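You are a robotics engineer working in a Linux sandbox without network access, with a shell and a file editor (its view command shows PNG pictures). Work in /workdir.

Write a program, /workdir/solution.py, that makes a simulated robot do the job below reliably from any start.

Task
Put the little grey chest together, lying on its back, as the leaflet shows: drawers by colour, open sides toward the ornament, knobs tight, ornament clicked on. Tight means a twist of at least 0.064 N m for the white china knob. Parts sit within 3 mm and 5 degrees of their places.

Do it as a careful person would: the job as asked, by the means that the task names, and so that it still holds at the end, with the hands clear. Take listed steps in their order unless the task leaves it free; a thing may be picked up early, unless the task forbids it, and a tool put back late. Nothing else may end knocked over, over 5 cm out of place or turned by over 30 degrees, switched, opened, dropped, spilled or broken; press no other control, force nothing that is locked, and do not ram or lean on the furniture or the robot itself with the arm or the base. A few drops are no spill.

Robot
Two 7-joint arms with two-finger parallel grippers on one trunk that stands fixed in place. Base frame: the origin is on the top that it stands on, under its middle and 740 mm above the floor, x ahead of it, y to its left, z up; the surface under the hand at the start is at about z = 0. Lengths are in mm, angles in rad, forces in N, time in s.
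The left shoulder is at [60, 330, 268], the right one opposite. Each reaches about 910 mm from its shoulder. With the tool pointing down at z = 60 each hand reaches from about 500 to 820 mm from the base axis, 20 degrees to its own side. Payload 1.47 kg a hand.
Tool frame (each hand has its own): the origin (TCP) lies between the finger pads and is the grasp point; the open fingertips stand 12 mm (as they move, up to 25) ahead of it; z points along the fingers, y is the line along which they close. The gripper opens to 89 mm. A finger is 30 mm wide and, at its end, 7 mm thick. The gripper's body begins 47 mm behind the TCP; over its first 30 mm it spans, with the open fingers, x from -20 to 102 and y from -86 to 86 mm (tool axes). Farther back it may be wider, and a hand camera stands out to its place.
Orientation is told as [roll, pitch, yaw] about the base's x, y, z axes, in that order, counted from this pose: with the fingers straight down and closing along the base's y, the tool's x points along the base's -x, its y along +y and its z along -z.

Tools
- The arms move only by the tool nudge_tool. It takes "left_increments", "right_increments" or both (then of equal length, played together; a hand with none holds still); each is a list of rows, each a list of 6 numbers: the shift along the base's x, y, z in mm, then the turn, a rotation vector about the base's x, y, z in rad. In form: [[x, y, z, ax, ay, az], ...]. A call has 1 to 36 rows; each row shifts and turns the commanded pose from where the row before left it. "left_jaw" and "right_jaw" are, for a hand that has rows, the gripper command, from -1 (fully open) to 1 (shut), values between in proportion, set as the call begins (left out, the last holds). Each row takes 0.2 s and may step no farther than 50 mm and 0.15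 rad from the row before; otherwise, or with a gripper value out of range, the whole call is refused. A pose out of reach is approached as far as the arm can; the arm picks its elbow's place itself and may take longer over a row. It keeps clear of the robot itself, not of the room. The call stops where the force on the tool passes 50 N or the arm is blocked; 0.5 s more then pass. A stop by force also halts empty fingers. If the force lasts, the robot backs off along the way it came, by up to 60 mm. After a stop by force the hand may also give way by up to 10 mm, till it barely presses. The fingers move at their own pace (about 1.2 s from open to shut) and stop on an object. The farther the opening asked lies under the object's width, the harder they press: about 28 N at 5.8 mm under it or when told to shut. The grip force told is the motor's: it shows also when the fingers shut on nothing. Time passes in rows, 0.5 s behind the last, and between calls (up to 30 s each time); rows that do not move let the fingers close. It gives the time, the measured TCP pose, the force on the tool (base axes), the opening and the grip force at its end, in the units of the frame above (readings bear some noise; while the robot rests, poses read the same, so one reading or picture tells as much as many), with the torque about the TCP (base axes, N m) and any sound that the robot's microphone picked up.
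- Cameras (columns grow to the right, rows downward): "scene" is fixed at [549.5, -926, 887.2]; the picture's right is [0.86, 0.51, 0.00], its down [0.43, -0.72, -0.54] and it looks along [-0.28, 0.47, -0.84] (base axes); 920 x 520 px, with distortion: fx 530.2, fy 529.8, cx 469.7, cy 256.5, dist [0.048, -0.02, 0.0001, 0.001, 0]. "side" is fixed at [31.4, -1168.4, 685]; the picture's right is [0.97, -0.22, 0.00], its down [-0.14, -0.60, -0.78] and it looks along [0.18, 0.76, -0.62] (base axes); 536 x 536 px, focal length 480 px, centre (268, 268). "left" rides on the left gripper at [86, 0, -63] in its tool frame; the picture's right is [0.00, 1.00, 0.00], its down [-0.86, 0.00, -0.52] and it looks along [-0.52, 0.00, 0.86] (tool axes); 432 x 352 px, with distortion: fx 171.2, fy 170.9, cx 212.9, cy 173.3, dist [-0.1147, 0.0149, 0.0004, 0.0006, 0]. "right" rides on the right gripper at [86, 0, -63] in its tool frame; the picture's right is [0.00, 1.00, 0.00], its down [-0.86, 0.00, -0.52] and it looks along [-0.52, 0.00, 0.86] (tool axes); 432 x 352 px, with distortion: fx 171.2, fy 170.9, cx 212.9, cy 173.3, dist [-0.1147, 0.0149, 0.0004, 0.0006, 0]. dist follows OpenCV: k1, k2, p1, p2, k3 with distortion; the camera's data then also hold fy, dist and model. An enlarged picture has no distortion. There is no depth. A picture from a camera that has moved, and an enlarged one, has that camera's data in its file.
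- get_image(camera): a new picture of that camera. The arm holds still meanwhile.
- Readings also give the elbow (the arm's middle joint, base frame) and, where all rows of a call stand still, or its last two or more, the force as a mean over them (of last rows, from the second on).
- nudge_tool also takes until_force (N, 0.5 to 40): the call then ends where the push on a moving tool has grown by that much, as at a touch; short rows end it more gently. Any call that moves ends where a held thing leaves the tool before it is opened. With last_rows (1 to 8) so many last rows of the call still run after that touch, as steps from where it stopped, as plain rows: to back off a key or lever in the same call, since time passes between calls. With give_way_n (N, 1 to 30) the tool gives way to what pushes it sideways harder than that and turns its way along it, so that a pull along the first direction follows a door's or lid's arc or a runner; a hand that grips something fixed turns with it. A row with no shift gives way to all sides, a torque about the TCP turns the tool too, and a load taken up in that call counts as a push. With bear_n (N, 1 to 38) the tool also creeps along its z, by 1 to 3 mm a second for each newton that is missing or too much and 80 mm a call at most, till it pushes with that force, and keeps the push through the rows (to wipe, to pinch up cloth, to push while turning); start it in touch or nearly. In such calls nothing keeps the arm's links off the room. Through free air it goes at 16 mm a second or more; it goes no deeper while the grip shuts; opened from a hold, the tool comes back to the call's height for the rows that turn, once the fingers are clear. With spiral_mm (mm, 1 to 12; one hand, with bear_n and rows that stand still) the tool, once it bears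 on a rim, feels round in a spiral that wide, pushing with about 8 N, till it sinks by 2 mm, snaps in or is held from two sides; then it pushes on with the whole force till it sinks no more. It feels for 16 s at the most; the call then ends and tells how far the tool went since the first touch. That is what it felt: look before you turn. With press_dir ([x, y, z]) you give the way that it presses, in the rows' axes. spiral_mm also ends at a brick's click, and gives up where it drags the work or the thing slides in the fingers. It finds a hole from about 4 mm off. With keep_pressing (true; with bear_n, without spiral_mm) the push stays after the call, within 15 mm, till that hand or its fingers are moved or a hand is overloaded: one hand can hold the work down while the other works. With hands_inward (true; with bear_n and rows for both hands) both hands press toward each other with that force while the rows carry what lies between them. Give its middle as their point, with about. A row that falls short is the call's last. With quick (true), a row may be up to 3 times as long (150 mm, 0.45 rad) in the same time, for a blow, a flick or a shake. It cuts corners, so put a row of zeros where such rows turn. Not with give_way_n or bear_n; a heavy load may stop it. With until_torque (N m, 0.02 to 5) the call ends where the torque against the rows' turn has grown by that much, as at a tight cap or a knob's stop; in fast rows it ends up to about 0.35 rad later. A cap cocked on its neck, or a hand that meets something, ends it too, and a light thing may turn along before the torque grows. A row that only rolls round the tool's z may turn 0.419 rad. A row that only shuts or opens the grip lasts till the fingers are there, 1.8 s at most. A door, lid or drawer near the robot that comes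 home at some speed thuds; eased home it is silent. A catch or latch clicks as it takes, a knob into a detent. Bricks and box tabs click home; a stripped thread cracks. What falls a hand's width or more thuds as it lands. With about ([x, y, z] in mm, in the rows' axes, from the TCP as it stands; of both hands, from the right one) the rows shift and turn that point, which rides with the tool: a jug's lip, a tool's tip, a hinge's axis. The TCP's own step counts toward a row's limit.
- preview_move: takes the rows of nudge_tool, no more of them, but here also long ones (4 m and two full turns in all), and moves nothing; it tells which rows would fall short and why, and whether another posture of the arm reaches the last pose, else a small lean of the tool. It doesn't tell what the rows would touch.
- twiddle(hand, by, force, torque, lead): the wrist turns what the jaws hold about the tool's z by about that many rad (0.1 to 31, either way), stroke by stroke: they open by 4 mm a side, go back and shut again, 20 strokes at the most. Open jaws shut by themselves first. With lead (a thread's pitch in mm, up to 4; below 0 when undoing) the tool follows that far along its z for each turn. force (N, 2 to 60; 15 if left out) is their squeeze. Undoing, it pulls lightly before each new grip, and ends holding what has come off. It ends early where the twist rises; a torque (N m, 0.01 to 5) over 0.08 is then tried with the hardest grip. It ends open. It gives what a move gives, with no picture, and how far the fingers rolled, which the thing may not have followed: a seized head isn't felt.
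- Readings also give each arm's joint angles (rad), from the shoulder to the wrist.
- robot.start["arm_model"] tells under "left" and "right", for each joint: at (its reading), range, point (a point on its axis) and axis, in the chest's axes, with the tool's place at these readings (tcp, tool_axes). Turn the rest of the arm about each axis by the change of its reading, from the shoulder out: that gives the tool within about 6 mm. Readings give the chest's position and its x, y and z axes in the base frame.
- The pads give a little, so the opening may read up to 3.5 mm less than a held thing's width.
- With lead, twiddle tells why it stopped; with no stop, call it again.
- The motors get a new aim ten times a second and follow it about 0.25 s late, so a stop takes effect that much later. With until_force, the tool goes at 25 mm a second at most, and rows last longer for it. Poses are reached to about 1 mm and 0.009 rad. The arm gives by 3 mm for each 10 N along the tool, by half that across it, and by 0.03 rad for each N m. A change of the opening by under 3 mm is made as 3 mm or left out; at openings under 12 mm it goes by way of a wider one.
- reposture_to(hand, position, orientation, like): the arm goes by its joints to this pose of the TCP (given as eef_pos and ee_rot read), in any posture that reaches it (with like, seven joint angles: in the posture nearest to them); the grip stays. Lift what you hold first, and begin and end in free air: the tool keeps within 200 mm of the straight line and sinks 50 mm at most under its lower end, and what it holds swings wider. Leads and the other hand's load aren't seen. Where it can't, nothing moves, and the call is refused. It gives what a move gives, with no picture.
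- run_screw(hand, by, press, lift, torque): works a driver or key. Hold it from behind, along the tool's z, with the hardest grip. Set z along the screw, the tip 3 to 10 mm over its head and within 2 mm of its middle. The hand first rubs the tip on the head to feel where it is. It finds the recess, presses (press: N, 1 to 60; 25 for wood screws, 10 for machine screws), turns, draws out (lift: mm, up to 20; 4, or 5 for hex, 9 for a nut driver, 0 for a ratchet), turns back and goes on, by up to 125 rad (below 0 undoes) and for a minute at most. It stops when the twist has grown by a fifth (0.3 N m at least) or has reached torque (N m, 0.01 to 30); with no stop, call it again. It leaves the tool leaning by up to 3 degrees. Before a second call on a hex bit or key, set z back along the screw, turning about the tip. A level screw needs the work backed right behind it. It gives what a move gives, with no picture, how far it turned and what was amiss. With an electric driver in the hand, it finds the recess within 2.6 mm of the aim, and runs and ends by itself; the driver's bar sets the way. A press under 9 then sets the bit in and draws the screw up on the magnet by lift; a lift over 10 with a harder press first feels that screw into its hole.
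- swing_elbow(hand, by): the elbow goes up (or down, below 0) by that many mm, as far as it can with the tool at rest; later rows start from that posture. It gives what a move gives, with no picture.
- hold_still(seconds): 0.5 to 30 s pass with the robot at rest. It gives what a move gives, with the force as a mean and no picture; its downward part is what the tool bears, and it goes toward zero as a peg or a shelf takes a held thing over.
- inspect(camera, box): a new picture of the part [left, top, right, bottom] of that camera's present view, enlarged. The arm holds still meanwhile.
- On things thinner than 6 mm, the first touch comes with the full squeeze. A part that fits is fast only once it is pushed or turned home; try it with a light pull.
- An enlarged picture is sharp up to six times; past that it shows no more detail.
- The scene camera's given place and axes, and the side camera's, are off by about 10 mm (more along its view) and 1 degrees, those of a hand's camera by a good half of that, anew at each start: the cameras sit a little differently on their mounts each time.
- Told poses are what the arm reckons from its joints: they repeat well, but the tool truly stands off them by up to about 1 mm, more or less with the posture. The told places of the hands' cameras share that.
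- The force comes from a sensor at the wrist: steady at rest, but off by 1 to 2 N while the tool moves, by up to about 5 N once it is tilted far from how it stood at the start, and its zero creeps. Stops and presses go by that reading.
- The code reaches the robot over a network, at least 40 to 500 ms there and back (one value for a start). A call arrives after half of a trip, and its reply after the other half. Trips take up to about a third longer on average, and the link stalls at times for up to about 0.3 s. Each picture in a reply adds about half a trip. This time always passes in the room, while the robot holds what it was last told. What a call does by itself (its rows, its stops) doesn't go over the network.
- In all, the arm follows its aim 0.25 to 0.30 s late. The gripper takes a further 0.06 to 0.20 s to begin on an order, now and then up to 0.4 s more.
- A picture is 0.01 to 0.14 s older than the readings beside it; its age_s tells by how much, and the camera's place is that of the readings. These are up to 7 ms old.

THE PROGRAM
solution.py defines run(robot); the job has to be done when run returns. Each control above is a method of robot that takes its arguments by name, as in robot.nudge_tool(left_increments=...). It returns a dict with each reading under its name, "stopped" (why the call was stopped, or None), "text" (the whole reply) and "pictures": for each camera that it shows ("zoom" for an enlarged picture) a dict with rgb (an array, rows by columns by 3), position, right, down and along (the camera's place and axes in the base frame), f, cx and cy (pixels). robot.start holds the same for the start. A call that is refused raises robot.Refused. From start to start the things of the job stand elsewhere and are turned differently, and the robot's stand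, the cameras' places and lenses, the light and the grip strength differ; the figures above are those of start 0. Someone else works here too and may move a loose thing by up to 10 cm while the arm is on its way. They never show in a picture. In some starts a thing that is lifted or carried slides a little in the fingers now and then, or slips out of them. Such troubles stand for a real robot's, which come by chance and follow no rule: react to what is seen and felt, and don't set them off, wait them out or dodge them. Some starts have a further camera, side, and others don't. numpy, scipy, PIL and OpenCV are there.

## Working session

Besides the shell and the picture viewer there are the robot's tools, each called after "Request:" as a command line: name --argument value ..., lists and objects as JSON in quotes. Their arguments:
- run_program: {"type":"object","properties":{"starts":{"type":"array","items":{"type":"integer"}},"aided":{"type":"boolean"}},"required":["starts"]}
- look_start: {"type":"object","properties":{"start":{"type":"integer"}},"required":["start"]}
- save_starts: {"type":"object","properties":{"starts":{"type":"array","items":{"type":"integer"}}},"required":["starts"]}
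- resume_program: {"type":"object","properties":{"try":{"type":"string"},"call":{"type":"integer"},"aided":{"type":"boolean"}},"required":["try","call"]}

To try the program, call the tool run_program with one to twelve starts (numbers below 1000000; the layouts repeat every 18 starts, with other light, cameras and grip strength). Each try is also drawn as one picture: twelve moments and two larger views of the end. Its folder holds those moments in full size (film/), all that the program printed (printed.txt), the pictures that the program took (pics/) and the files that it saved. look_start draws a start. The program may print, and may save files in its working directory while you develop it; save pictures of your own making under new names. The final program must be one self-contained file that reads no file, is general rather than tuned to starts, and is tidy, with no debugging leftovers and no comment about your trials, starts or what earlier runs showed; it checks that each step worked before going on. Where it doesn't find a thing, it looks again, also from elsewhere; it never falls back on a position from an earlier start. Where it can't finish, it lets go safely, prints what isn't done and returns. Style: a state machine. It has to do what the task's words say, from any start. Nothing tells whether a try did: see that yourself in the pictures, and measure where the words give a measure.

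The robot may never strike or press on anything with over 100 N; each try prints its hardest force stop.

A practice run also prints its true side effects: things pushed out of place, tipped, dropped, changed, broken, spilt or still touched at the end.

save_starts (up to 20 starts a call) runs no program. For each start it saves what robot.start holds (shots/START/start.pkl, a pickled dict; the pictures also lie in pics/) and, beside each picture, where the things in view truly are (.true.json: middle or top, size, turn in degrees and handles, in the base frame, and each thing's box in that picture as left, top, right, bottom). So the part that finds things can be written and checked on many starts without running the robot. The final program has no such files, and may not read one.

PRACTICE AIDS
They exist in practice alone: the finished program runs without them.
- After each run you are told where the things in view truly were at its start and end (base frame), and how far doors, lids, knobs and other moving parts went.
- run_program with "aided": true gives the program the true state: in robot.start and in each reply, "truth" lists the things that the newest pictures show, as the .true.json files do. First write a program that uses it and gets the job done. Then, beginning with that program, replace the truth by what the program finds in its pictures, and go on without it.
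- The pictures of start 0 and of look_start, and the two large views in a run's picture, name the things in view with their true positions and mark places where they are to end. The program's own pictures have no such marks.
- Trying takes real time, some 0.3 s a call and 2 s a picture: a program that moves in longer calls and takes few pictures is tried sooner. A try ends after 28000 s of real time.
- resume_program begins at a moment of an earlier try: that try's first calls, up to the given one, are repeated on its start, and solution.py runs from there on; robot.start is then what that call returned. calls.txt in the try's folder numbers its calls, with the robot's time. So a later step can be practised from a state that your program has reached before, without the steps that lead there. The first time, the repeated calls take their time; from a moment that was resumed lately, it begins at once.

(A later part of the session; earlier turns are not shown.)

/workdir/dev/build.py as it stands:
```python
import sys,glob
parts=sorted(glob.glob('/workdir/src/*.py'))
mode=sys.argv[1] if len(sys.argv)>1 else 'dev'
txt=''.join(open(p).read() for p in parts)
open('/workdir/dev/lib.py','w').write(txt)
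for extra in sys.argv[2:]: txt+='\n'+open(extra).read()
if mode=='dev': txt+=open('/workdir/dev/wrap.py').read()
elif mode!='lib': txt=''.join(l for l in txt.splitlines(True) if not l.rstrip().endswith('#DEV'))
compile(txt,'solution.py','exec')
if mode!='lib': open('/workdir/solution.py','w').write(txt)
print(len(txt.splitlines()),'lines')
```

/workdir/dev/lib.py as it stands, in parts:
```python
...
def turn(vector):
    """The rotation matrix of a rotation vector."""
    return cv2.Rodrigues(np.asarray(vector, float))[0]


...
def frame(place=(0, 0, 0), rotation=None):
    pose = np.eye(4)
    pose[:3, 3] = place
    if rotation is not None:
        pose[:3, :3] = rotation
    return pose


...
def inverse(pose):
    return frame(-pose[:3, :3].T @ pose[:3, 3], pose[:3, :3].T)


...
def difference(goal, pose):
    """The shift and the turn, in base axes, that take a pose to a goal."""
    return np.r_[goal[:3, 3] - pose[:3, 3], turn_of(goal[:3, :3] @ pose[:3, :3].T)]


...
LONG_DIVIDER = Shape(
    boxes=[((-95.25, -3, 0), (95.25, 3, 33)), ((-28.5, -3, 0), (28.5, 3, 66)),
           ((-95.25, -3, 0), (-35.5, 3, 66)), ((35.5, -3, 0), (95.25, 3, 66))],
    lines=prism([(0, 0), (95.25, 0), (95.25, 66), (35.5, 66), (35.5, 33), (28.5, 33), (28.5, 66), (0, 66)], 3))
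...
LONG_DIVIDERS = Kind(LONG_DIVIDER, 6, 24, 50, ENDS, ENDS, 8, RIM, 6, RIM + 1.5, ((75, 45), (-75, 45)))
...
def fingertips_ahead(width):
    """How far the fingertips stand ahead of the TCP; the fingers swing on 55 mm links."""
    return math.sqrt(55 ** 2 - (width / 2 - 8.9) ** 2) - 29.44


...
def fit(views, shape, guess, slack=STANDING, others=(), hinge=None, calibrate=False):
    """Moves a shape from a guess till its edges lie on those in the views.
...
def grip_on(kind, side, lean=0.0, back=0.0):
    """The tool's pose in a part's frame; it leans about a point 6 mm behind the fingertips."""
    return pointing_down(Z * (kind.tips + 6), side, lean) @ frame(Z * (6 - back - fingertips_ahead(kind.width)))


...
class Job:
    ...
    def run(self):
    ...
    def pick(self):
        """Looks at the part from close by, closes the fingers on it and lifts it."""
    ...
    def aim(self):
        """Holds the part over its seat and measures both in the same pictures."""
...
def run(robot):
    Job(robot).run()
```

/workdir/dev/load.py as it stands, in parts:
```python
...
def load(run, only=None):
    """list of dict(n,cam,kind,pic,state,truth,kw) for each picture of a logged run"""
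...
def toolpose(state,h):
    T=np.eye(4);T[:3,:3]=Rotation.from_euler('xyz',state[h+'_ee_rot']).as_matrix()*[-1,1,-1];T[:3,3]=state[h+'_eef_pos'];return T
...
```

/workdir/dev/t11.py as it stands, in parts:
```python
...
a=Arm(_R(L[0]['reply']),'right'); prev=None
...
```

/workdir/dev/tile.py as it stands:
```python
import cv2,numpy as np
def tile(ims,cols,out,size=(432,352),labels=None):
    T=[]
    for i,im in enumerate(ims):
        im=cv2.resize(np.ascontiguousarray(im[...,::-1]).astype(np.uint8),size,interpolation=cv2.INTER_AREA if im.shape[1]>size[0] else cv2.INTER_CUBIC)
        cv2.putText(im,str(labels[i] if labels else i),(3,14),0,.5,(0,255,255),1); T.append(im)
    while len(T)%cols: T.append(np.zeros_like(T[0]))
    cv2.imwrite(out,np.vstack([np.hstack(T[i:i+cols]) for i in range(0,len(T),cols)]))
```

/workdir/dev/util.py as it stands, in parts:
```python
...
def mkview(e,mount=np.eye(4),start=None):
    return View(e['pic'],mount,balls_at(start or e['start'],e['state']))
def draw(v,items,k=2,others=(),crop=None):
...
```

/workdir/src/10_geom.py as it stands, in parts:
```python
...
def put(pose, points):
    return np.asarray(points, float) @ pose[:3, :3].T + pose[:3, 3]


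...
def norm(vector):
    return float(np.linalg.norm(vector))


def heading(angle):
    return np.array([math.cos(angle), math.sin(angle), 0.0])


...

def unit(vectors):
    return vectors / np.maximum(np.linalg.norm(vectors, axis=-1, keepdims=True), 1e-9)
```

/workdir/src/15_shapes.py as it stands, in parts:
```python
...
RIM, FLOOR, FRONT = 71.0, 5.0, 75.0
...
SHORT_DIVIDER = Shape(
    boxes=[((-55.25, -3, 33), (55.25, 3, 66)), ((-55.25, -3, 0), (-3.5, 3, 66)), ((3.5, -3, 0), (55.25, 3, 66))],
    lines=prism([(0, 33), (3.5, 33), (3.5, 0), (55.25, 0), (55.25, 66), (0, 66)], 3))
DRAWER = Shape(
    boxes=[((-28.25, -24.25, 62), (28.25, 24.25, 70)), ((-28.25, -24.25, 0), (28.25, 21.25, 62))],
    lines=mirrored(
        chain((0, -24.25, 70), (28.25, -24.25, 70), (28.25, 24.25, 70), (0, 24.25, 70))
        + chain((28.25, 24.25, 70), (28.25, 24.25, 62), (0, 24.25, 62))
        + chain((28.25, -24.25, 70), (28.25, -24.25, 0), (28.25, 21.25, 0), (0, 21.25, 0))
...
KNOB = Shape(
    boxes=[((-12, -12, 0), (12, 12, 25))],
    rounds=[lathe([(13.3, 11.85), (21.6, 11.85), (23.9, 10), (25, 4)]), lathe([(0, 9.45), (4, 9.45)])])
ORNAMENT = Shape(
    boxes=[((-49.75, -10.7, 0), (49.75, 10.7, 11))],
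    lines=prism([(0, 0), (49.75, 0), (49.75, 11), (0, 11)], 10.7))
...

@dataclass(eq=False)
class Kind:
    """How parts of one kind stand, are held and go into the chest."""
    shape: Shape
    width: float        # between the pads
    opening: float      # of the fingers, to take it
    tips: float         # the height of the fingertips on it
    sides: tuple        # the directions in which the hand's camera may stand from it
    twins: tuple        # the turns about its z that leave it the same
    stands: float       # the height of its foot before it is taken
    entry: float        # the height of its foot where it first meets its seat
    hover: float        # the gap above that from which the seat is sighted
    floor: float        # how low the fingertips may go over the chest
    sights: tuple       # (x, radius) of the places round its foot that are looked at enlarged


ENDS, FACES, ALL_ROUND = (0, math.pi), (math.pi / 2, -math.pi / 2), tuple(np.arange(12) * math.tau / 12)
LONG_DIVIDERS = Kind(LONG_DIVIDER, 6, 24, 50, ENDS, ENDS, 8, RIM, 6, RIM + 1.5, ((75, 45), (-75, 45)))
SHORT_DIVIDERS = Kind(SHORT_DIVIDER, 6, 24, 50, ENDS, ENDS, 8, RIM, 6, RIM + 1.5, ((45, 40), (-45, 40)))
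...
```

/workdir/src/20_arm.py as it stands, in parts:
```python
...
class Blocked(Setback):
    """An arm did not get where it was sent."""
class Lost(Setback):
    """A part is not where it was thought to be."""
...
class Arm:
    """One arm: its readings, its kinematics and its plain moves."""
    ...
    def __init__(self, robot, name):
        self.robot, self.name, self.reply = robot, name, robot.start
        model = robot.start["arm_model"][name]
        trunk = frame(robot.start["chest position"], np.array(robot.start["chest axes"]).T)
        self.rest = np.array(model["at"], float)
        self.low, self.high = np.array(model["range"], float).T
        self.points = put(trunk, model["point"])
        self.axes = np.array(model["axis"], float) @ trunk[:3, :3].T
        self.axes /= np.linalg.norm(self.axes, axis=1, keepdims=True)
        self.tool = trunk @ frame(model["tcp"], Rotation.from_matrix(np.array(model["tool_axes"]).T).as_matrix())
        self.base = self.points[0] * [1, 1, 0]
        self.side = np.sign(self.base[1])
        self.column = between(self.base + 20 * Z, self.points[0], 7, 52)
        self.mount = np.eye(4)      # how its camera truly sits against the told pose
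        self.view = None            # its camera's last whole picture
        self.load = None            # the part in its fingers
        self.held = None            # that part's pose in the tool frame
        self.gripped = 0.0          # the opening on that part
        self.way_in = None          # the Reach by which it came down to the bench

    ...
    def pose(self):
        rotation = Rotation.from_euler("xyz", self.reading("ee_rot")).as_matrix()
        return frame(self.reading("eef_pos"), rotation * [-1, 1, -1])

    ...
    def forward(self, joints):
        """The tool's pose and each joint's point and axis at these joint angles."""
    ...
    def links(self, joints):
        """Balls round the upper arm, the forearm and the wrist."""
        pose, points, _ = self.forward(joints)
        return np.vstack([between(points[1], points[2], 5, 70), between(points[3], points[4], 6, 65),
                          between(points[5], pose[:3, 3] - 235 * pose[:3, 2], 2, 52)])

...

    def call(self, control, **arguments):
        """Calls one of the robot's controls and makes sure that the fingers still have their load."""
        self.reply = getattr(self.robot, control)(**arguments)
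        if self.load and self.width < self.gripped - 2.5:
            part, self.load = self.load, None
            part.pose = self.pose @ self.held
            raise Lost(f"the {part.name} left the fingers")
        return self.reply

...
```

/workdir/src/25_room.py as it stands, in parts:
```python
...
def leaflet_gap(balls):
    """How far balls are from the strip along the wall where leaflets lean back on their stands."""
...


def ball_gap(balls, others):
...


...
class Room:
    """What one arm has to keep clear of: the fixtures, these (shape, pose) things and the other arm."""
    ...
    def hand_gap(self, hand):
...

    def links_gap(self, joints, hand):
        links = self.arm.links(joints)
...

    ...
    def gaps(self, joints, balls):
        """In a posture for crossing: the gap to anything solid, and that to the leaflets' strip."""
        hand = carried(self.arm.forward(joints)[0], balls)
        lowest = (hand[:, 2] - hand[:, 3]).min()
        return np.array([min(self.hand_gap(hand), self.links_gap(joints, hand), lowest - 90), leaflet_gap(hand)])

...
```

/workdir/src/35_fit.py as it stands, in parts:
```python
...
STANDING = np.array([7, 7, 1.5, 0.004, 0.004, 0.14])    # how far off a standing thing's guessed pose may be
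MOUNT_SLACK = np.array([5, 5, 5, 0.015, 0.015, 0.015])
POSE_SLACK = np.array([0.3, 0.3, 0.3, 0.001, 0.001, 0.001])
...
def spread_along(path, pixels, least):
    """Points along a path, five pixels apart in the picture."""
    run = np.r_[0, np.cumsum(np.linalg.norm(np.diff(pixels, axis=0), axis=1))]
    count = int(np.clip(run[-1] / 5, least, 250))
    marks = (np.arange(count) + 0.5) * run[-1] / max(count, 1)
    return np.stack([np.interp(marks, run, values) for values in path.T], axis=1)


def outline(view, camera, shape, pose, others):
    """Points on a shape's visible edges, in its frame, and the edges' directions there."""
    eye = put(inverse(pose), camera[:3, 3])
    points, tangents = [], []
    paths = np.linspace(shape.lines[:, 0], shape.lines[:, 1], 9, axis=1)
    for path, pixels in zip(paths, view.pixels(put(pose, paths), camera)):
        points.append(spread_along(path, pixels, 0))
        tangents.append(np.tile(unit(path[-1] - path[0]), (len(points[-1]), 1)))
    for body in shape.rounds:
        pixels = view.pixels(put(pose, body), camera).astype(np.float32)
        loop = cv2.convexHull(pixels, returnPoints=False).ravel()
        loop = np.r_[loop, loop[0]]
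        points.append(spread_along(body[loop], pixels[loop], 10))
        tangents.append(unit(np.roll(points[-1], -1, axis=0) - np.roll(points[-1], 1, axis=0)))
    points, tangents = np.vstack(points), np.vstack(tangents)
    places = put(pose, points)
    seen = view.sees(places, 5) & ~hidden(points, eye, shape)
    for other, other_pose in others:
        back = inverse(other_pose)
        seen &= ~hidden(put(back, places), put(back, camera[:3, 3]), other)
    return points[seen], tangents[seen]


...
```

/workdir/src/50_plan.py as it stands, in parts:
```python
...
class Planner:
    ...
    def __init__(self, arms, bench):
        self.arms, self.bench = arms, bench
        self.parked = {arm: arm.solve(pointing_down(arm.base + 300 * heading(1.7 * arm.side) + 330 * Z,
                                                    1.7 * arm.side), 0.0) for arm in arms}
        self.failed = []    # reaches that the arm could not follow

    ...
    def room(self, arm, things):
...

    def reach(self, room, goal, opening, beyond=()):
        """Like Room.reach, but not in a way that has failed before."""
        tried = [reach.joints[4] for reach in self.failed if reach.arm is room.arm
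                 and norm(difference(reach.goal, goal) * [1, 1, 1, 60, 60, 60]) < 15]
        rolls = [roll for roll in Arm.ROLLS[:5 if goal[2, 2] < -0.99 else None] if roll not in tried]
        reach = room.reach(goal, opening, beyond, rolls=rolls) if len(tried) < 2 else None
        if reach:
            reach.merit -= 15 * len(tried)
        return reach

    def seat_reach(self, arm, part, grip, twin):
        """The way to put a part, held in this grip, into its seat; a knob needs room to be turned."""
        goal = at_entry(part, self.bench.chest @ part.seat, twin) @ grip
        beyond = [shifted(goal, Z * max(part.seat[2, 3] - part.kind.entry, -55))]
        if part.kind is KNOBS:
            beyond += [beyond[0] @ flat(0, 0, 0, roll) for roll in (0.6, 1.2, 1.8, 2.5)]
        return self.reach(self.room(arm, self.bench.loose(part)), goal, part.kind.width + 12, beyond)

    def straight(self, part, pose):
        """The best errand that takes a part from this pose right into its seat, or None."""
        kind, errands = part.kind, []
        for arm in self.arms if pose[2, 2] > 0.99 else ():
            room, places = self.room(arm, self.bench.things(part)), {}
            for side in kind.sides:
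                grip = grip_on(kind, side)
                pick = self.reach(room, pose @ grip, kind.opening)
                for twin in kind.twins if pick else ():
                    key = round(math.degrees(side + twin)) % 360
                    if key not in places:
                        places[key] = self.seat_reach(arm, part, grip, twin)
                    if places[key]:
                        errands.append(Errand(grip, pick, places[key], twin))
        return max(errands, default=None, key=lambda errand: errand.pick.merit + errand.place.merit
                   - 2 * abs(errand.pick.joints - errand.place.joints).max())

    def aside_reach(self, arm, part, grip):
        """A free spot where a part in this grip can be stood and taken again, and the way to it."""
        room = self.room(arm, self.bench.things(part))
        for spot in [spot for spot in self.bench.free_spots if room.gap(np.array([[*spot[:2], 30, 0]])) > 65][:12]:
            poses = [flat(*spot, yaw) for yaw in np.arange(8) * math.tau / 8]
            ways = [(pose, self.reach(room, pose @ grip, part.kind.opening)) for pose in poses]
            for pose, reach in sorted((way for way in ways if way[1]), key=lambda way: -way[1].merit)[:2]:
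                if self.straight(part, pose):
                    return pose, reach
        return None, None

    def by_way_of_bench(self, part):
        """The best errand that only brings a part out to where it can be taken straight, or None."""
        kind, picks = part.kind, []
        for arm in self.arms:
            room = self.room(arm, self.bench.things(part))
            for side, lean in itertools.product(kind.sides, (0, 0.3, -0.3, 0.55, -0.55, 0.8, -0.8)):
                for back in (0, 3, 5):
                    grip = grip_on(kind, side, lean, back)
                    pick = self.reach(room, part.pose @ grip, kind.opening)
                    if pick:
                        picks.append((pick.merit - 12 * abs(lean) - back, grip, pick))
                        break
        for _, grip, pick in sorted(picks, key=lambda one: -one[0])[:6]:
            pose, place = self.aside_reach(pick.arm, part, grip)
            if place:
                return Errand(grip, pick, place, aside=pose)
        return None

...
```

```bash
cd /workdir; cat runs/016_start53/printed.txt | cut -c1-220 | head -40; cat runs/016_start46/printed.txt | cut -c1-200 | head -70
```

```text
[0] SURVEY 
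   chest [np.float64(0.62), np.float64(0.55), np.float64(0.29)] [np.float64(0.92), np.float64(0.68)]
   mount left 8 0.85 0.78 [-0.36  2.2  -0.48] [ 0.9 -6.5 -7.9] [ 3.8927e+02  4.9760e+01 -2.0000e-02]
   mount right 7 0.86 0.77 [-2.05 -1.27 -6.38] [-6.1 11.4 -5.6] [ 3.8871e+02  4.9270e+01 -5.0000e-02]
[99] NEXT 
[99] PICK long divider
   errand right [ 0.25 -0.22 -0.    2.24  0.    1.12 -1.38] 20 28 False
   seen 1.0 97 [ 0.397 -0.347  0.006  0.    -0.001 -0.004]
   grip 6.0 1.0 [-0.03 -0.16  0.24] [-0.1  0.2  0.1]
[152] AIM long divider
   chest 0.87 147 [-0.006  0.613  0.133  0.     0.     0.003]
   held 0.91 349 [-1.893e+00 -1.120e+00  2.791e+00  4.000e-03 -4.400e-02  2.000e-03]
   chest 0.94 578 [ 0.517 -0.308  0.699  0.    -0.002 -0.002]
   held 0.92 360 [ 0.301  0.098 -0.126  0.001 -0.002  0.002]
   chest 0.91 573 [-0.367  0.176  0.743  0.    -0.002 -0.001]
[170] INSERT long divider
   aimed [ 3.080e-01 -9.000e-02 -1.903e+00  2.000e-03  1.000e-03  4.000e-03] [ 0.   0.1 -0.5]
   first 68.32 [-2.920e-01  2.100e-01  2.697e+00 -3.000e-03 -6.000e-03 -2.000e-03] [0.8 0.5 0.8] [-0.01  0.19  0.02] stopped in row 17 (right hand): the force on the tool changed by as much as was asked; the commanded po
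   spiral 60.85 [ 2.9080e+00 -2.3900e+00  1.0197e+01 -7.0000e-03 -1.8000e-02 -2.0000e-02] clock: 195.0
left_eef_pos: [21.1, 627.9, 330.2]
left_ee_rot: [0.0, 0.002, -1.447]
left_force: [0.3, -0.4, 0.0]
left_mean force: [0.11, -0.05, -0.08]
left_ft_torque: [0.06, 0.02, -0.01]
left_width: 88.8
left_gripper_force: 0.0
left_joint angles: [-1.714, -0.613, 0.009, 2.295, 0.005, 1.457, -0.01]
lef
   spiral 42.6 [-2.2920e+00 -2.6900e+00  2.9797e+01 -2.9000e-02 -1.6300e-01 -2.5000e-02] clock: 199.7
left_eef_pos: [21.2, 627.9, 330.2]
left_ee_rot: [0.0, 0.002, -1.447]
left_force: [-0.1, -0.1, -0.2]
left_mean force: [0.15, -0.05, -0.03]
left_ft_torque: [0.01, -0.04, -0.01]
left_width: 88.8
left_gripper_force: 0.0
left_joint angles: [-1.714, -0.613, 0.009, 2.295, 0.005, 1.457, -0.01]

   spiral 37.18 [-2.692 -3.39  35.497 -0.037 -0.18  -0.077] clock: 217.2
left_eef_pos: [21.2, 627.8, 330.2]
[0] SURVEY 
   chest [np.float64(0.54), np.float64(0.47), np.float64(0.27)] [np.float64(0.82), np.float64(0.49)]
   mount left 7 0.84 0.77 [ 6.24  1.42 14.25] [-6.3 -0.1  5.2] [3.1025e+02 3.2030e+01 9.0000e-02]
   mount right 7 0.84 0.79 [ 0.27  0.83 13.97] [ 8.1 -4.2  5.5] [3.1091e+02 2.9510e+01 9.0000e-02]
[103] NEXT 
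[103] PICK long divider
   errand right [ 0.32 -0.3   0.    2.31  0.    1.13  2.  ] 20 28 False
   seen 1.0 79 [-0.504  1.698  0.048 -0.    -0.     0.   ]
   grip 6.1 1.0 [0.32 0.08 0.84] [-0.3  0.1 -0.1]
[164] AIM long divider
   chest 0.95 158 [-0.083 -0.255 -0.039 -0.001 -0.    -0.001]
   held 0.96 313 [-7.940e-01  5.910e-01 -1.028e+00  1.000e-03 -0.000e+00  1.000e-03]
   chest 0.94 588 [-0.512  0.807  0.958 -0.003 -0.001  0.003]
[178] INSERT long divider
   aimed [ 0.163  0.2   -2.57  -0.     0.003 -0.003] [-0.1  0.1 -0.7]
   first 64.08 [ 2.63e-01  1.00e-01  6.93e+00 -3.00e-03 -4.00e-03  4.00e-03] [ 0.4  0.  -0.3] [-0.01 -0.04  0.05] None
   down 24.98 [ 5.630e-01 -4.000e-01  4.603e+01 -4.000e-03 -6.000e-03  2.000e-03] [-0.3 -0.1 -0.2] None
[203] CHECK long divider
   check 0.93 0.96 204 [-1.80e-01 -2.30e-02  6.71e+00  1.00e-03 -5.00e-03  0.00e+00]
[205] NEXT long divider
[205] PICK right short divider
   errand right [ 0.37 -0.43  0.    2.42  0.    1.15 -1.1 ] 20 28 False
   seen 0.98 47 [ 0.143  1.321  0.058 -0.     0.    -0.005]
   grip 6.1 0.97 [-0.32 -0.04  0.14] [0.  0.2 0. ]
[232] AIM right short divider
   chest 0.94 235 [ 0.746 -0.542  0.02  -0.    -0.    -0.001]
   held 0.95 228 [ 1.092 -0.2   -1.458  0.002 -0.005  0.002]
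   chest 0.96 800 [ 0.038  0.744  0.531 -0.003 -0.003  0.001]
[241] INSERT right short divider
   aimed [ 2.740e-01 -3.620e-01 -1.848e+00 -7.000e-03  1.000e-03 -6.000e-03] [-0.2  0.  -0.5]
   first 65.56 [ 7.400e-02 -4.620e-01  5.452e+00  1.000e-03 -4.000e-03  2.000e-03] [ 0.2  0.3 -0.5] [-0.01 -0.03  0.01] None
   down 23.64 [ 7.4000e-02 -7.6200e-01  4.7352e+01  5.0000e-03  3.0000e-03  2.0000e-03] [-0.1  0.8 -0.4] None
[266] CHECK right short divider
   check 0.9 0.99 151 [-0.305  0.344  1.266 -0.003  0.002 -0.002]
[268] NEXT right short divider
[268] PICK left short divider
   errand right [ 0.43 -0.56  0.    2.52  0.    1.18 -1.04] 28 28 False
   seen 1.0 45 [-0.012  1.984  0.054 -0.     0.    -0.008]
   grip 6.1 1.0 [-0.6   0.11  0.74] [-0.1  0.3  0.1]
[300] AIM left short divider
   chest 0.95 271 [ 0.047 -0.932  0.436 -0.    -0.    -0.002]
   held 0.96 225 [ 9.450e-01 -2.120e-01 -1.346e+00  3.000e-03 -7.000e-03  1.000e-03]
   chest 0.94 827 [ 0.019  0.764  0.806 -0.003 -0.002  0.001]
[309] INSERT left short divider
   aimed [ 1.48e-01  1.14e+00 -2.05e+00 -1.00e-03  0.00e+00 -6.00e-03] [-0.2  0.3 -0.3]
   first 64.26 [ 1.48e-01 -7.60e-01  6.75e+00  7.00e-03 -2.00e-03  3.00e-03] [0.1 0.4 0. ] [ 0.   -0.01  0.  ] None
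   down 23.46 [-2.520e-01 -1.160e+00  4.755e+01  7.000e-03 -4.000e-03  3.000e-03] [-0.2  0.3 -0.3] None
[335] CHECK left short divider
   check 0.92 0.98 199 [-1.910e-01 -0.000e+00  2.902e+00 -1.100e-02 -1.000e-03 -4.000e-03]
[337] NEXT left short divider
[337] PICK green drawer
   errand left [-0.05 -0.52  0.    2.49  0.    1.17  0.83] 28 28 False
   seen 0.88 86 [-0.157 -0.508  0.169  0.     0.    -0.011]
   grip 56.9 0.88 [-0.06 -0.    0.14] [ 0.3 -0.3  0.4]
[376] AIM green drawer
   chest 0.91 185 [-1.255  2.518 -0.03  -0.     0.    -0.004]
   held 0.88 447 [ 0.421  0.387 -0.948 -0.005  0.002  0.002]
   chest 0.94 420 [ 3.110e-01 -6.200e-01  1.101e+00  0.000e+00  1.000e-03  3.000e-03]
[386] INSERT green drawer
   aimed [-0.213  0.133 -2.099  0.003 -0.    -0.003] [0.5 0.1 0. ]
   first 64.6 [-1.300e-02  1.330e-01  6.401e+00  2.000e-03 -0.000e+00  6.000e-03] [ 0.1  0.  -0.4] [ 0.    0.01 -0.01] None
   down 20.9 [ 1.8700e-01 -2.6700e-01  5.0101e+01  2.0000e-03 -0.0000e+00  6.0000e-03] [ 0.4  0.1 -0.3] None
[411] CHECK green drawer
   check 0.83 0.98 244 [-0.217  1.096  0.417  0.007  0.002  0.004]
[413] NEXT green drawer
[413] PICK yellow drawer
   errand left [ 2.54 -0.7  -0.78  2.42  2.65 -1.29 -1.7 ] 15 28 False
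   seen 0.93 86 [ 1.17e+00  1.73e-01  2.00e-02  1.00e-03  0.00e+00 -5.00e-03]
   grip 56.9 0.96 [ 0.18  0.44 -0.26] [ 0.3 -0.1  0.4]
[450] AIM yellow drawer
```

```bash
cd /workdir/dev; cat t11.py; cat > t14.py <<'EOF'
from util import *
np.set_printoptions(suppress=True,linewidth=200,precision=3)
es=load('/workdir/runs/016_start53',lambda e:e['n']>75)
print([(e['n'],e['kind']) for e in es])
M=frame([-2.05,-1.27,-6.38],turn(np.array([-6.1,11.4,-5.6])/1e3))
ims=[]
for grp in (es[1:4],es[4:7]):
    V=[mkview(e,M) for e in grp]; T=toolpose(grp[0]['state'],'right')
    held=inverse(grip_on(LONG_DIVIDERS,0)); hinge=T@frame(Z*(fingertips_ahead(6)-6))
    for z0,sl in ((0,2.5),(0,7),(5,5),(6,2.5)):
        f=fit(V,LONG_DIVIDER,T@frame(Z*z0)@held,np.array([.6,.4,sl,.004,.04,.003]),hinge=hinge)
        print(z0,sl,round(f.support,3),f.count,difference(inverse(T)@f.pose,held))
    if not ims: ims=[draw(v,[(LONG_DIVIDER,f.pose)],2) for v in V]
tile(ims,3,'/workdir/v/a.png',(640,520))
EOF
OMP_NUM_THREADS=1 python t14.py
```

```text
from util import *
from util import _R
np.set_printoptions(suppress=True,linewidth=200)
L=[json.loads(l) for l in open('../runs/016_start53/log.jsonl')]
a=Arm(_R(L[0]['reply']),'right'); prev=None
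print(np.c_[a.low,a.high].T)
for d in L[57:85]:
    r=d['reply']
    if 'right_eef_pos' not in r or d['name']=='preview_move': continue
    a.reply=r; q=a.joints; P=a.pose; F,pts,ax=a.forward(q)
    if prev is not None:
        cmd=np.array(d['kw'].get('right_increments',[np.zeros(6)])).sum(0)
        J=np.hstack([np.cross(ax,F[:3,3]-pts),ax]).T
        print(d['n'],'dq',((q-prev[0])*1e3).round(0),'cmd dq',(np.linalg.pinv(J*np.array([1,1,1,300,300,300])[:,None])@(cmd*[1,1,1,300,300,300])*1e3).round(1),'dP',(difference(P,prev[1])*[1,1,1,1e3,1e3,1e3]).round(1),'fk',(difference(F,prev[2])*[1,1,1,1e3,1e3,1e3]).round(1))
    prev=q,P,F
[]Traceback (most recent call last):
  File "/workdir/dev/t14.py", line 8, in <module>
    V=[mkview(e,M) for e in grp]; T=toolpose(grp[0]['state'],'right')
                                             ~~~^^^
IndexError: list index out of range
```

View /workdir/v/a.png

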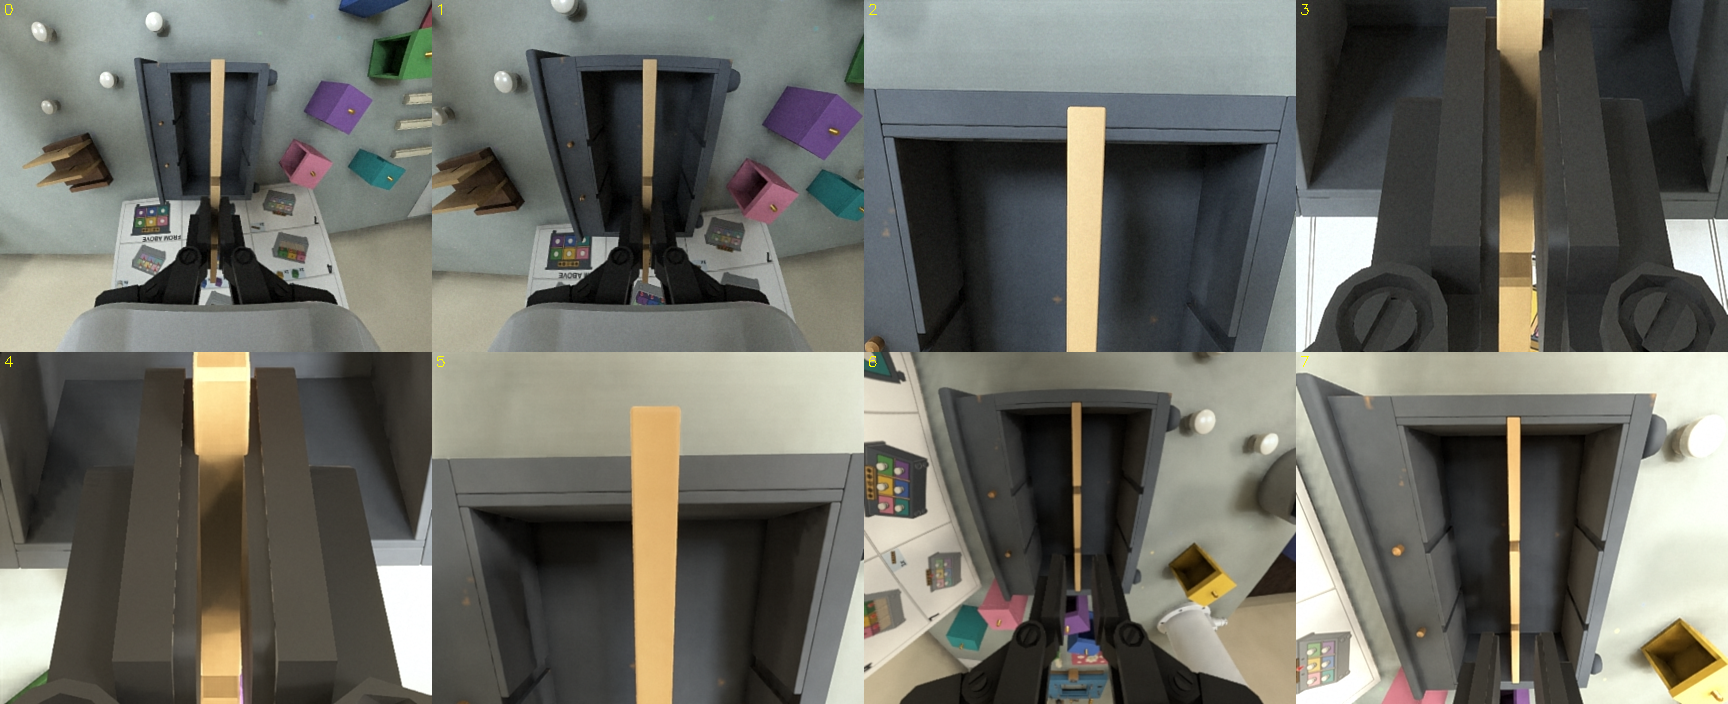

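```bash
cd /workdir/dev; sed -i "s/lambda e:e\['n'\]>75/lambda e:e['n']>55/" t14.py; OMP_NUM_THREADS=1 python t14.py
```

```text
[(60, 'right'), (68, 'right'), (69, 'zoom'), (70, 'zoom'), (72, 'right'), (73, 'zoom'), (74, 'zoom')]
0 2.5 0.91 349 [-1.802 -1.118  2.552  0.004 -0.044  0.002]
0 7 0.935 339 [-0.292 -1.009  5.214  0.005 -0.021  0.   ]
5 5 0.938 346 [ 3.422 -0.937  9.404  0.005  0.036 -0.001]
6 2.5 0.935 338 [ 0.52  -0.977  5.983  0.005 -0.008 -0.   ]
0 2.5 0.908 359 [-1.342 -0.971  2.37   0.004 -0.043  0.004]
0 7 0.948 344 [ 0.842 -0.824  5.834  0.005 -0.009  0.002]
5 5 0.945 345 [ 0.908 -0.822  5.82   0.005 -0.008  0.002]
6 2.5 0.945 345 [ 0.919 -0.822  5.818  0.005 -0.008  0.002]
```

```bash
cd /workdir && python - <<'EOF'
import re
def sub(path, old, new, count=1):
    s=open(path).read(); assert old in s, (path, old[:60]); open(path,'w').write(s.replace(old,new,count))
# ---- shapes
p='src/15_shapes.py'
sub(p,"""    sights: tuple       # (x, radius) of the places round its foot that are looked at enlarged
""","""    home: float         # how deep it has to go before it is let go
    press: tuple        # the x on it and the fingers' opening at which its top is pressed and felt
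""")
s=open(p).read()
a=s.index("LONG_DIVIDERS = Kind("); b=s.index("@dataclass(eq=False)\nclass Part")
s=s[:a]+'''LONG_DIVIDERS = Kind(LONG_DIVIDER, 6, 24, 50, ENDS, ENDS, 8, RIM, 7, RIM + 1.5, 38, (0, 0))
SHORT_DIVIDERS = Kind(SHORT_DIVIDER, 6, 24, 50, ENDS, ENDS, 8, RIM, 7, RIM + 1.5, 38, (22, 0))
DRAWERS = Kind(DRAWER, 56.5, 72, 56, FACES, (0,), 0, RIM, 9, FRONT + 1.5, 30, (0, 20))
KNOBS = Kind(KNOB, 24, 40, 11, ALL_ROUND, ALL_ROUND, 0, FRONT + 9, 17, FRONT + 2, 2.2, (0, 0))
ORNAMENTS = Kind(ORNAMENT, 21.5, 38, 4, ENDS, ENDS, 0, 78, 9, 79, 2.0, (0, 0))


'''+s[b:]
open(p,'w').write(s)
# ---- geometry
sub('src/10_geom.py','''def unit(vectors):''','''def changed(pose, change):
    """A pose after a shift and a turn in base axes."""
    return frame(pose[:3, 3] + change[:3], turn(change[3:]) @ pose[:3, :3])


def apart(goal, pose, lever):
    """How far two poses differ, as seen from points `lever` mm round them."""
    return norm(difference(goal, pose) * [1, 1, 1, lever, lever, lever])


def unit(vectors):''')
# ---- arm
p='src/20_arm.py'
sub(p,"""        self.mount = np.eye(4) ""","""        self.aim = self.pose        # where the tool would stand if its joints did not stick
        self.mount = np.eye(4) """)
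s=open(p).read(); a=s.index("    def call(self, control")
s=s[:a]+'''    def call(self, control, expected=None, **arguments):
        """Calls one of the robot's controls and makes sure that the fingers still have their load."""
        self.reply = getattr(self.robot, control)(**arguments)
        if expected is None or self.reply["stopped"] or apart(expected, self.pose, 100) > 3:
            self.aim = self.pose
        else:
            self.aim = changed(expected, difference(self.pose, expected) * [0.4, 0.4, 0.4, 0.2, 0.2, 0.2])
        if self.load and self.width < self.gripped - 2.5:
            part, self.load = self.load, None
            part.pose = self.pose @ self.held
            raise Lost(f"the {part.name} left the fingers")
        return self.reply

    def rows(self, rows, opening=None, **options):
        """Plays rows of increments; an opening in mm, if given, is set as they begin."""
        options[f"{self.name}_increments"] = np.asarray(rows, float).tolist()
        if opening is not None:
            options[f"{self.name}_jaw"] = float(np.clip(1 - opening / 44.4, -1, 1))
        return self.call("nudge_tool", changed(self.aim, np.sum(rows, axis=0)), **options)

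    def step(self, change, pace=25.0, **options):
        """Shifts and turns the tool in even rows of at most `pace` mm; tells whether it went all the way."""
        count = math.ceil(max(norm(change[:3]) / pace, norm(change[3:]) / 0.12, 1))
        for first in range(0, count, 36):
            if self.rows([change / count] * min(count - first, 36), **options)["stopped"]:
                return False
        return True

    def move(self, goal, pace=25.0, **options):
        return self.step(difference(goal, self.aim), pace, **options)

    def sink_to(self, height, pace, **options):
        return self.step(np.r_[0, 0, height - self.aim[2, 3], 0, 0, 0], pace, **options)

    def go(self, goal, pace=25.0, **options):
        """A straight move that has to get there."""
        if not self.move(goal, pace, **options) or apart(goal, self.pose, 100) > 6:
            raise Blocked(f"the {self.name} hand fell short: {self.reply['stopped'] or 'out of reach'}")

    def settle(self, goal, points, within):
        """Sends the tool to a pose again and again, till these points on it stand right as seen from above."""
        for _ in range(5):
            self.move(goal, 4)
            if np.linalg.norm((put(self.pose, points) - put(goal, points))[:, :2], axis=1).max() < within:
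                return

    def set_opening(self, opening):
        self.rows([np.zeros(6)], opening)

    def legs(self, start, end):
        """Postures on the way to `end`, so close that between them the tool keeps near the straight line."""
        path = np.array([self.forward(joints)[0][:3, 3] for joints in np.linspace(start, end, 9)])
        astray = np.linalg.norm(path - np.linspace(path[0], path[-1], 9), axis=1).max()
        if astray < 170 and path[:, 2].min() > path[[0, -1], 2].min() - 35:
            return [end]
        return self.legs(start, (start + end) / 2) + self.legs((start + end) / 2, end)

    def reposture(self, end, last_pose=None):
        """Goes by the joints to a posture; `last_pose` is the tool's exact pose there, if that matters."""
        for joints in self.legs(self.joints, end):
            goal = last_pose if joints is end and last_pose is not None else self.forward(joints)[0]
            angles = Rotation.from_matrix(goal[:3, :3] * [-1, 1, -1]).as_euler("xyz")
            self.call("reposture_to", goal, hand=self.name, position=goal[:3, 3].tolist(),
                      orientation=angles.tolist(), like=joints.tolist())
            if apart(goal, self.pose, 100) > 10:
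                raise Blocked(f"the {self.name} arm stopped on its way: {self.reply['stopped']}")
'''
open(p,'w').write(s)
# ---- room
p='src/25_room.py'
sub(p,"""        return np.array([min(self.hand_gap(hand), self.links_gap(joints, hand), lowest - 90), leaflet_gap(hand)])""",
"""        berth = ball_gap(np.vstack([hand, self.arm.links(joints)]), self.other) - 25
        return np.array([min(self.hand_gap(hand), self.links_gap(joints, hand), lowest - 90, berth), leaflet_gap(hand)])""")
# ---- fit
p='src/35_fit.py'
sub(p,"MOUNT_SLACK = np.array([5, 5, 5,","MOUNT_SLACK = np.array([6, 6, 12,")
sub(p,"count = int(np.clip(run[-1] / 5, least, 250))","count = int(np.clip(run[-1] / 5, least, 250)) if run[-1] > 4 else 0")
sub(p,"points.append(spread_along(path, pixels, 0))","points.append(spread_along(path, pixels, 3))")
# ---- plan
p='src/50_plan.py'
sub(p,"""arm.base + 300 * heading(1.7 * arm.side) + 330 * Z""","""arm.base + 380 * heading(1.7 * arm.side) + 330 * Z""")
sub(p,'''    def reach(self, room, goal, opening, beyond=()):
        """Like Room.reach, but not in a way that has failed before."""
        tried = [reach.joints[4] for reach in self.failed if reach.arm is room.arm
                 and norm(difference(reach.goal, goal) * [1, 1, 1, 60, 60, 60]) < 15]
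        rolls = [roll for roll in Arm.ROLLS[:5 if goal[2, 2] < -0.99 else None] if roll not in tried]
        reach = room.reach(goal, opening, beyond, rolls=rolls) if len(tried) < 2 else None
''','''    def reach(self, room, goal, opening, beyond=(), like=0.0):
        """Like Room.reach, but with the forearm's roll near `like`, and not in a way that has failed before."""
        tried = [reach.joints[4] for reach in self.failed if reach.arm is room.arm and apart(reach.goal, goal, 60) < 15]
        rolls = [roll for roll in Arm.ROLLS[:5 if goal[2, 2] < -0.99 else None] if roll not in tried]
        rolls.sort(key=lambda roll: abs(roll - like) > 2)
        reach = room.reach(goal, opening, beyond, rolls=rolls) if len(tried) < 2 else None
''')
sub(p,"def seat_reach(self, arm, part, grip, twin):","def seat_reach(self, arm, part, grip, twin, like):")
sub(p,"goal, part.kind.width + 12, beyond)","goal, part.kind.width + 12, beyond, like)")
sub(p,"""                    key = round(math.degrees(side + twin)) % 360
                    if key not in places:
                        places[key] = self.seat_reach(arm, part, grip, twin)""","""                    key = round(math.degrees(side + twin)) % 360, round(pick.joints[4])
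                    if key not in places:
                        places[key] = self.seat_reach(arm, part, grip, twin, pick.joints[4])""")
sub(p,"ways = [(pose, self.reach(room, pose @ grip, part.kind.opening)) for pose in poses]","ways = [(pose, self.reach(room, pose @ grip, part.kind.opening, like=like)) for pose in poses]")
sub(p,"def aside_reach(self, arm, part, grip):","def aside_reach(self, arm, part, grip, like):")
sub(p,"self.aside_reach(pick.arm, part, grip)","self.aside_reach(pick.arm, part, grip, pick.joints[4])")
EOF
python dev/build.py lib; cat dev/t10.py
```

```text
1459 lines
from t5 import *
from util import _R
for run in SURVEYS[int(sys.argv[1])::2]:
    B=Bench(); B.chest,poses,B.free_spots,start=pickle.load(open(run+'/bench.pkl','rb'))
    for p,q in zip(B.parts,poses): p.pose=q
    arms=[Arm(_R(start),n) for n in('left','right')]; PL=Planner(arms,B); t=time.time()
    s=f'{run[-2:]} ({B.chest[0,3]:.0f},{B.chest[1,3]:.0f}) '
    def ways(arm,a,b,part,held):
        arm.reply=dict(start); arm.reply[arm.name+'_joint angles']=a
        balls=hand_balls(part.kind.opening)
        if held is not None: balls=np.vstack([balls,np.c_[put(held,part.kind.shape.corners),np.zeros(8)]])
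        w=next(PL.room(arm,B.things(part)).ways(b,balls),None)
        return 'X' if w is None else '' if len(w)==1 else 'v'
    at={a:PL.parked[a] for a in arms}
    for p in B.parts:
        for _ in range(2):
            try: e=PL.errand(p)
            except Setback as x: s+=f'[NONE {p.name} {p.pose[:2,3].round()}] '; break
            a=e.pick.arm; w=ways(a,at[a],e.pick.joints,p,None)+ways(a,e.pick.joints,e.place.joints,p,inverse(e.grip)); at={x:PL.parked[x] for x in arms}; at[a]=e.place.joints
            f=lambda r: f'{r.merit:.0f}'+('*' if abs(r.joints[4])>2 else '' if r.joints[4]==0 else "'")
            s+=a.name[0]+f(e.pick)+'/'+f(e.place)+w
            if e.aside is None: s+=' '; break
            s+=f'[{p.pose[0,3]:.0f},{p.pose[1,3]:.0f} l{np.arccos(min(1,-e.grip[2,2])):.2f}]>'; p.pose=e.aside
        p.seated=True
    print(s,f't{time.time()-t:.0f}',flush=True)
```

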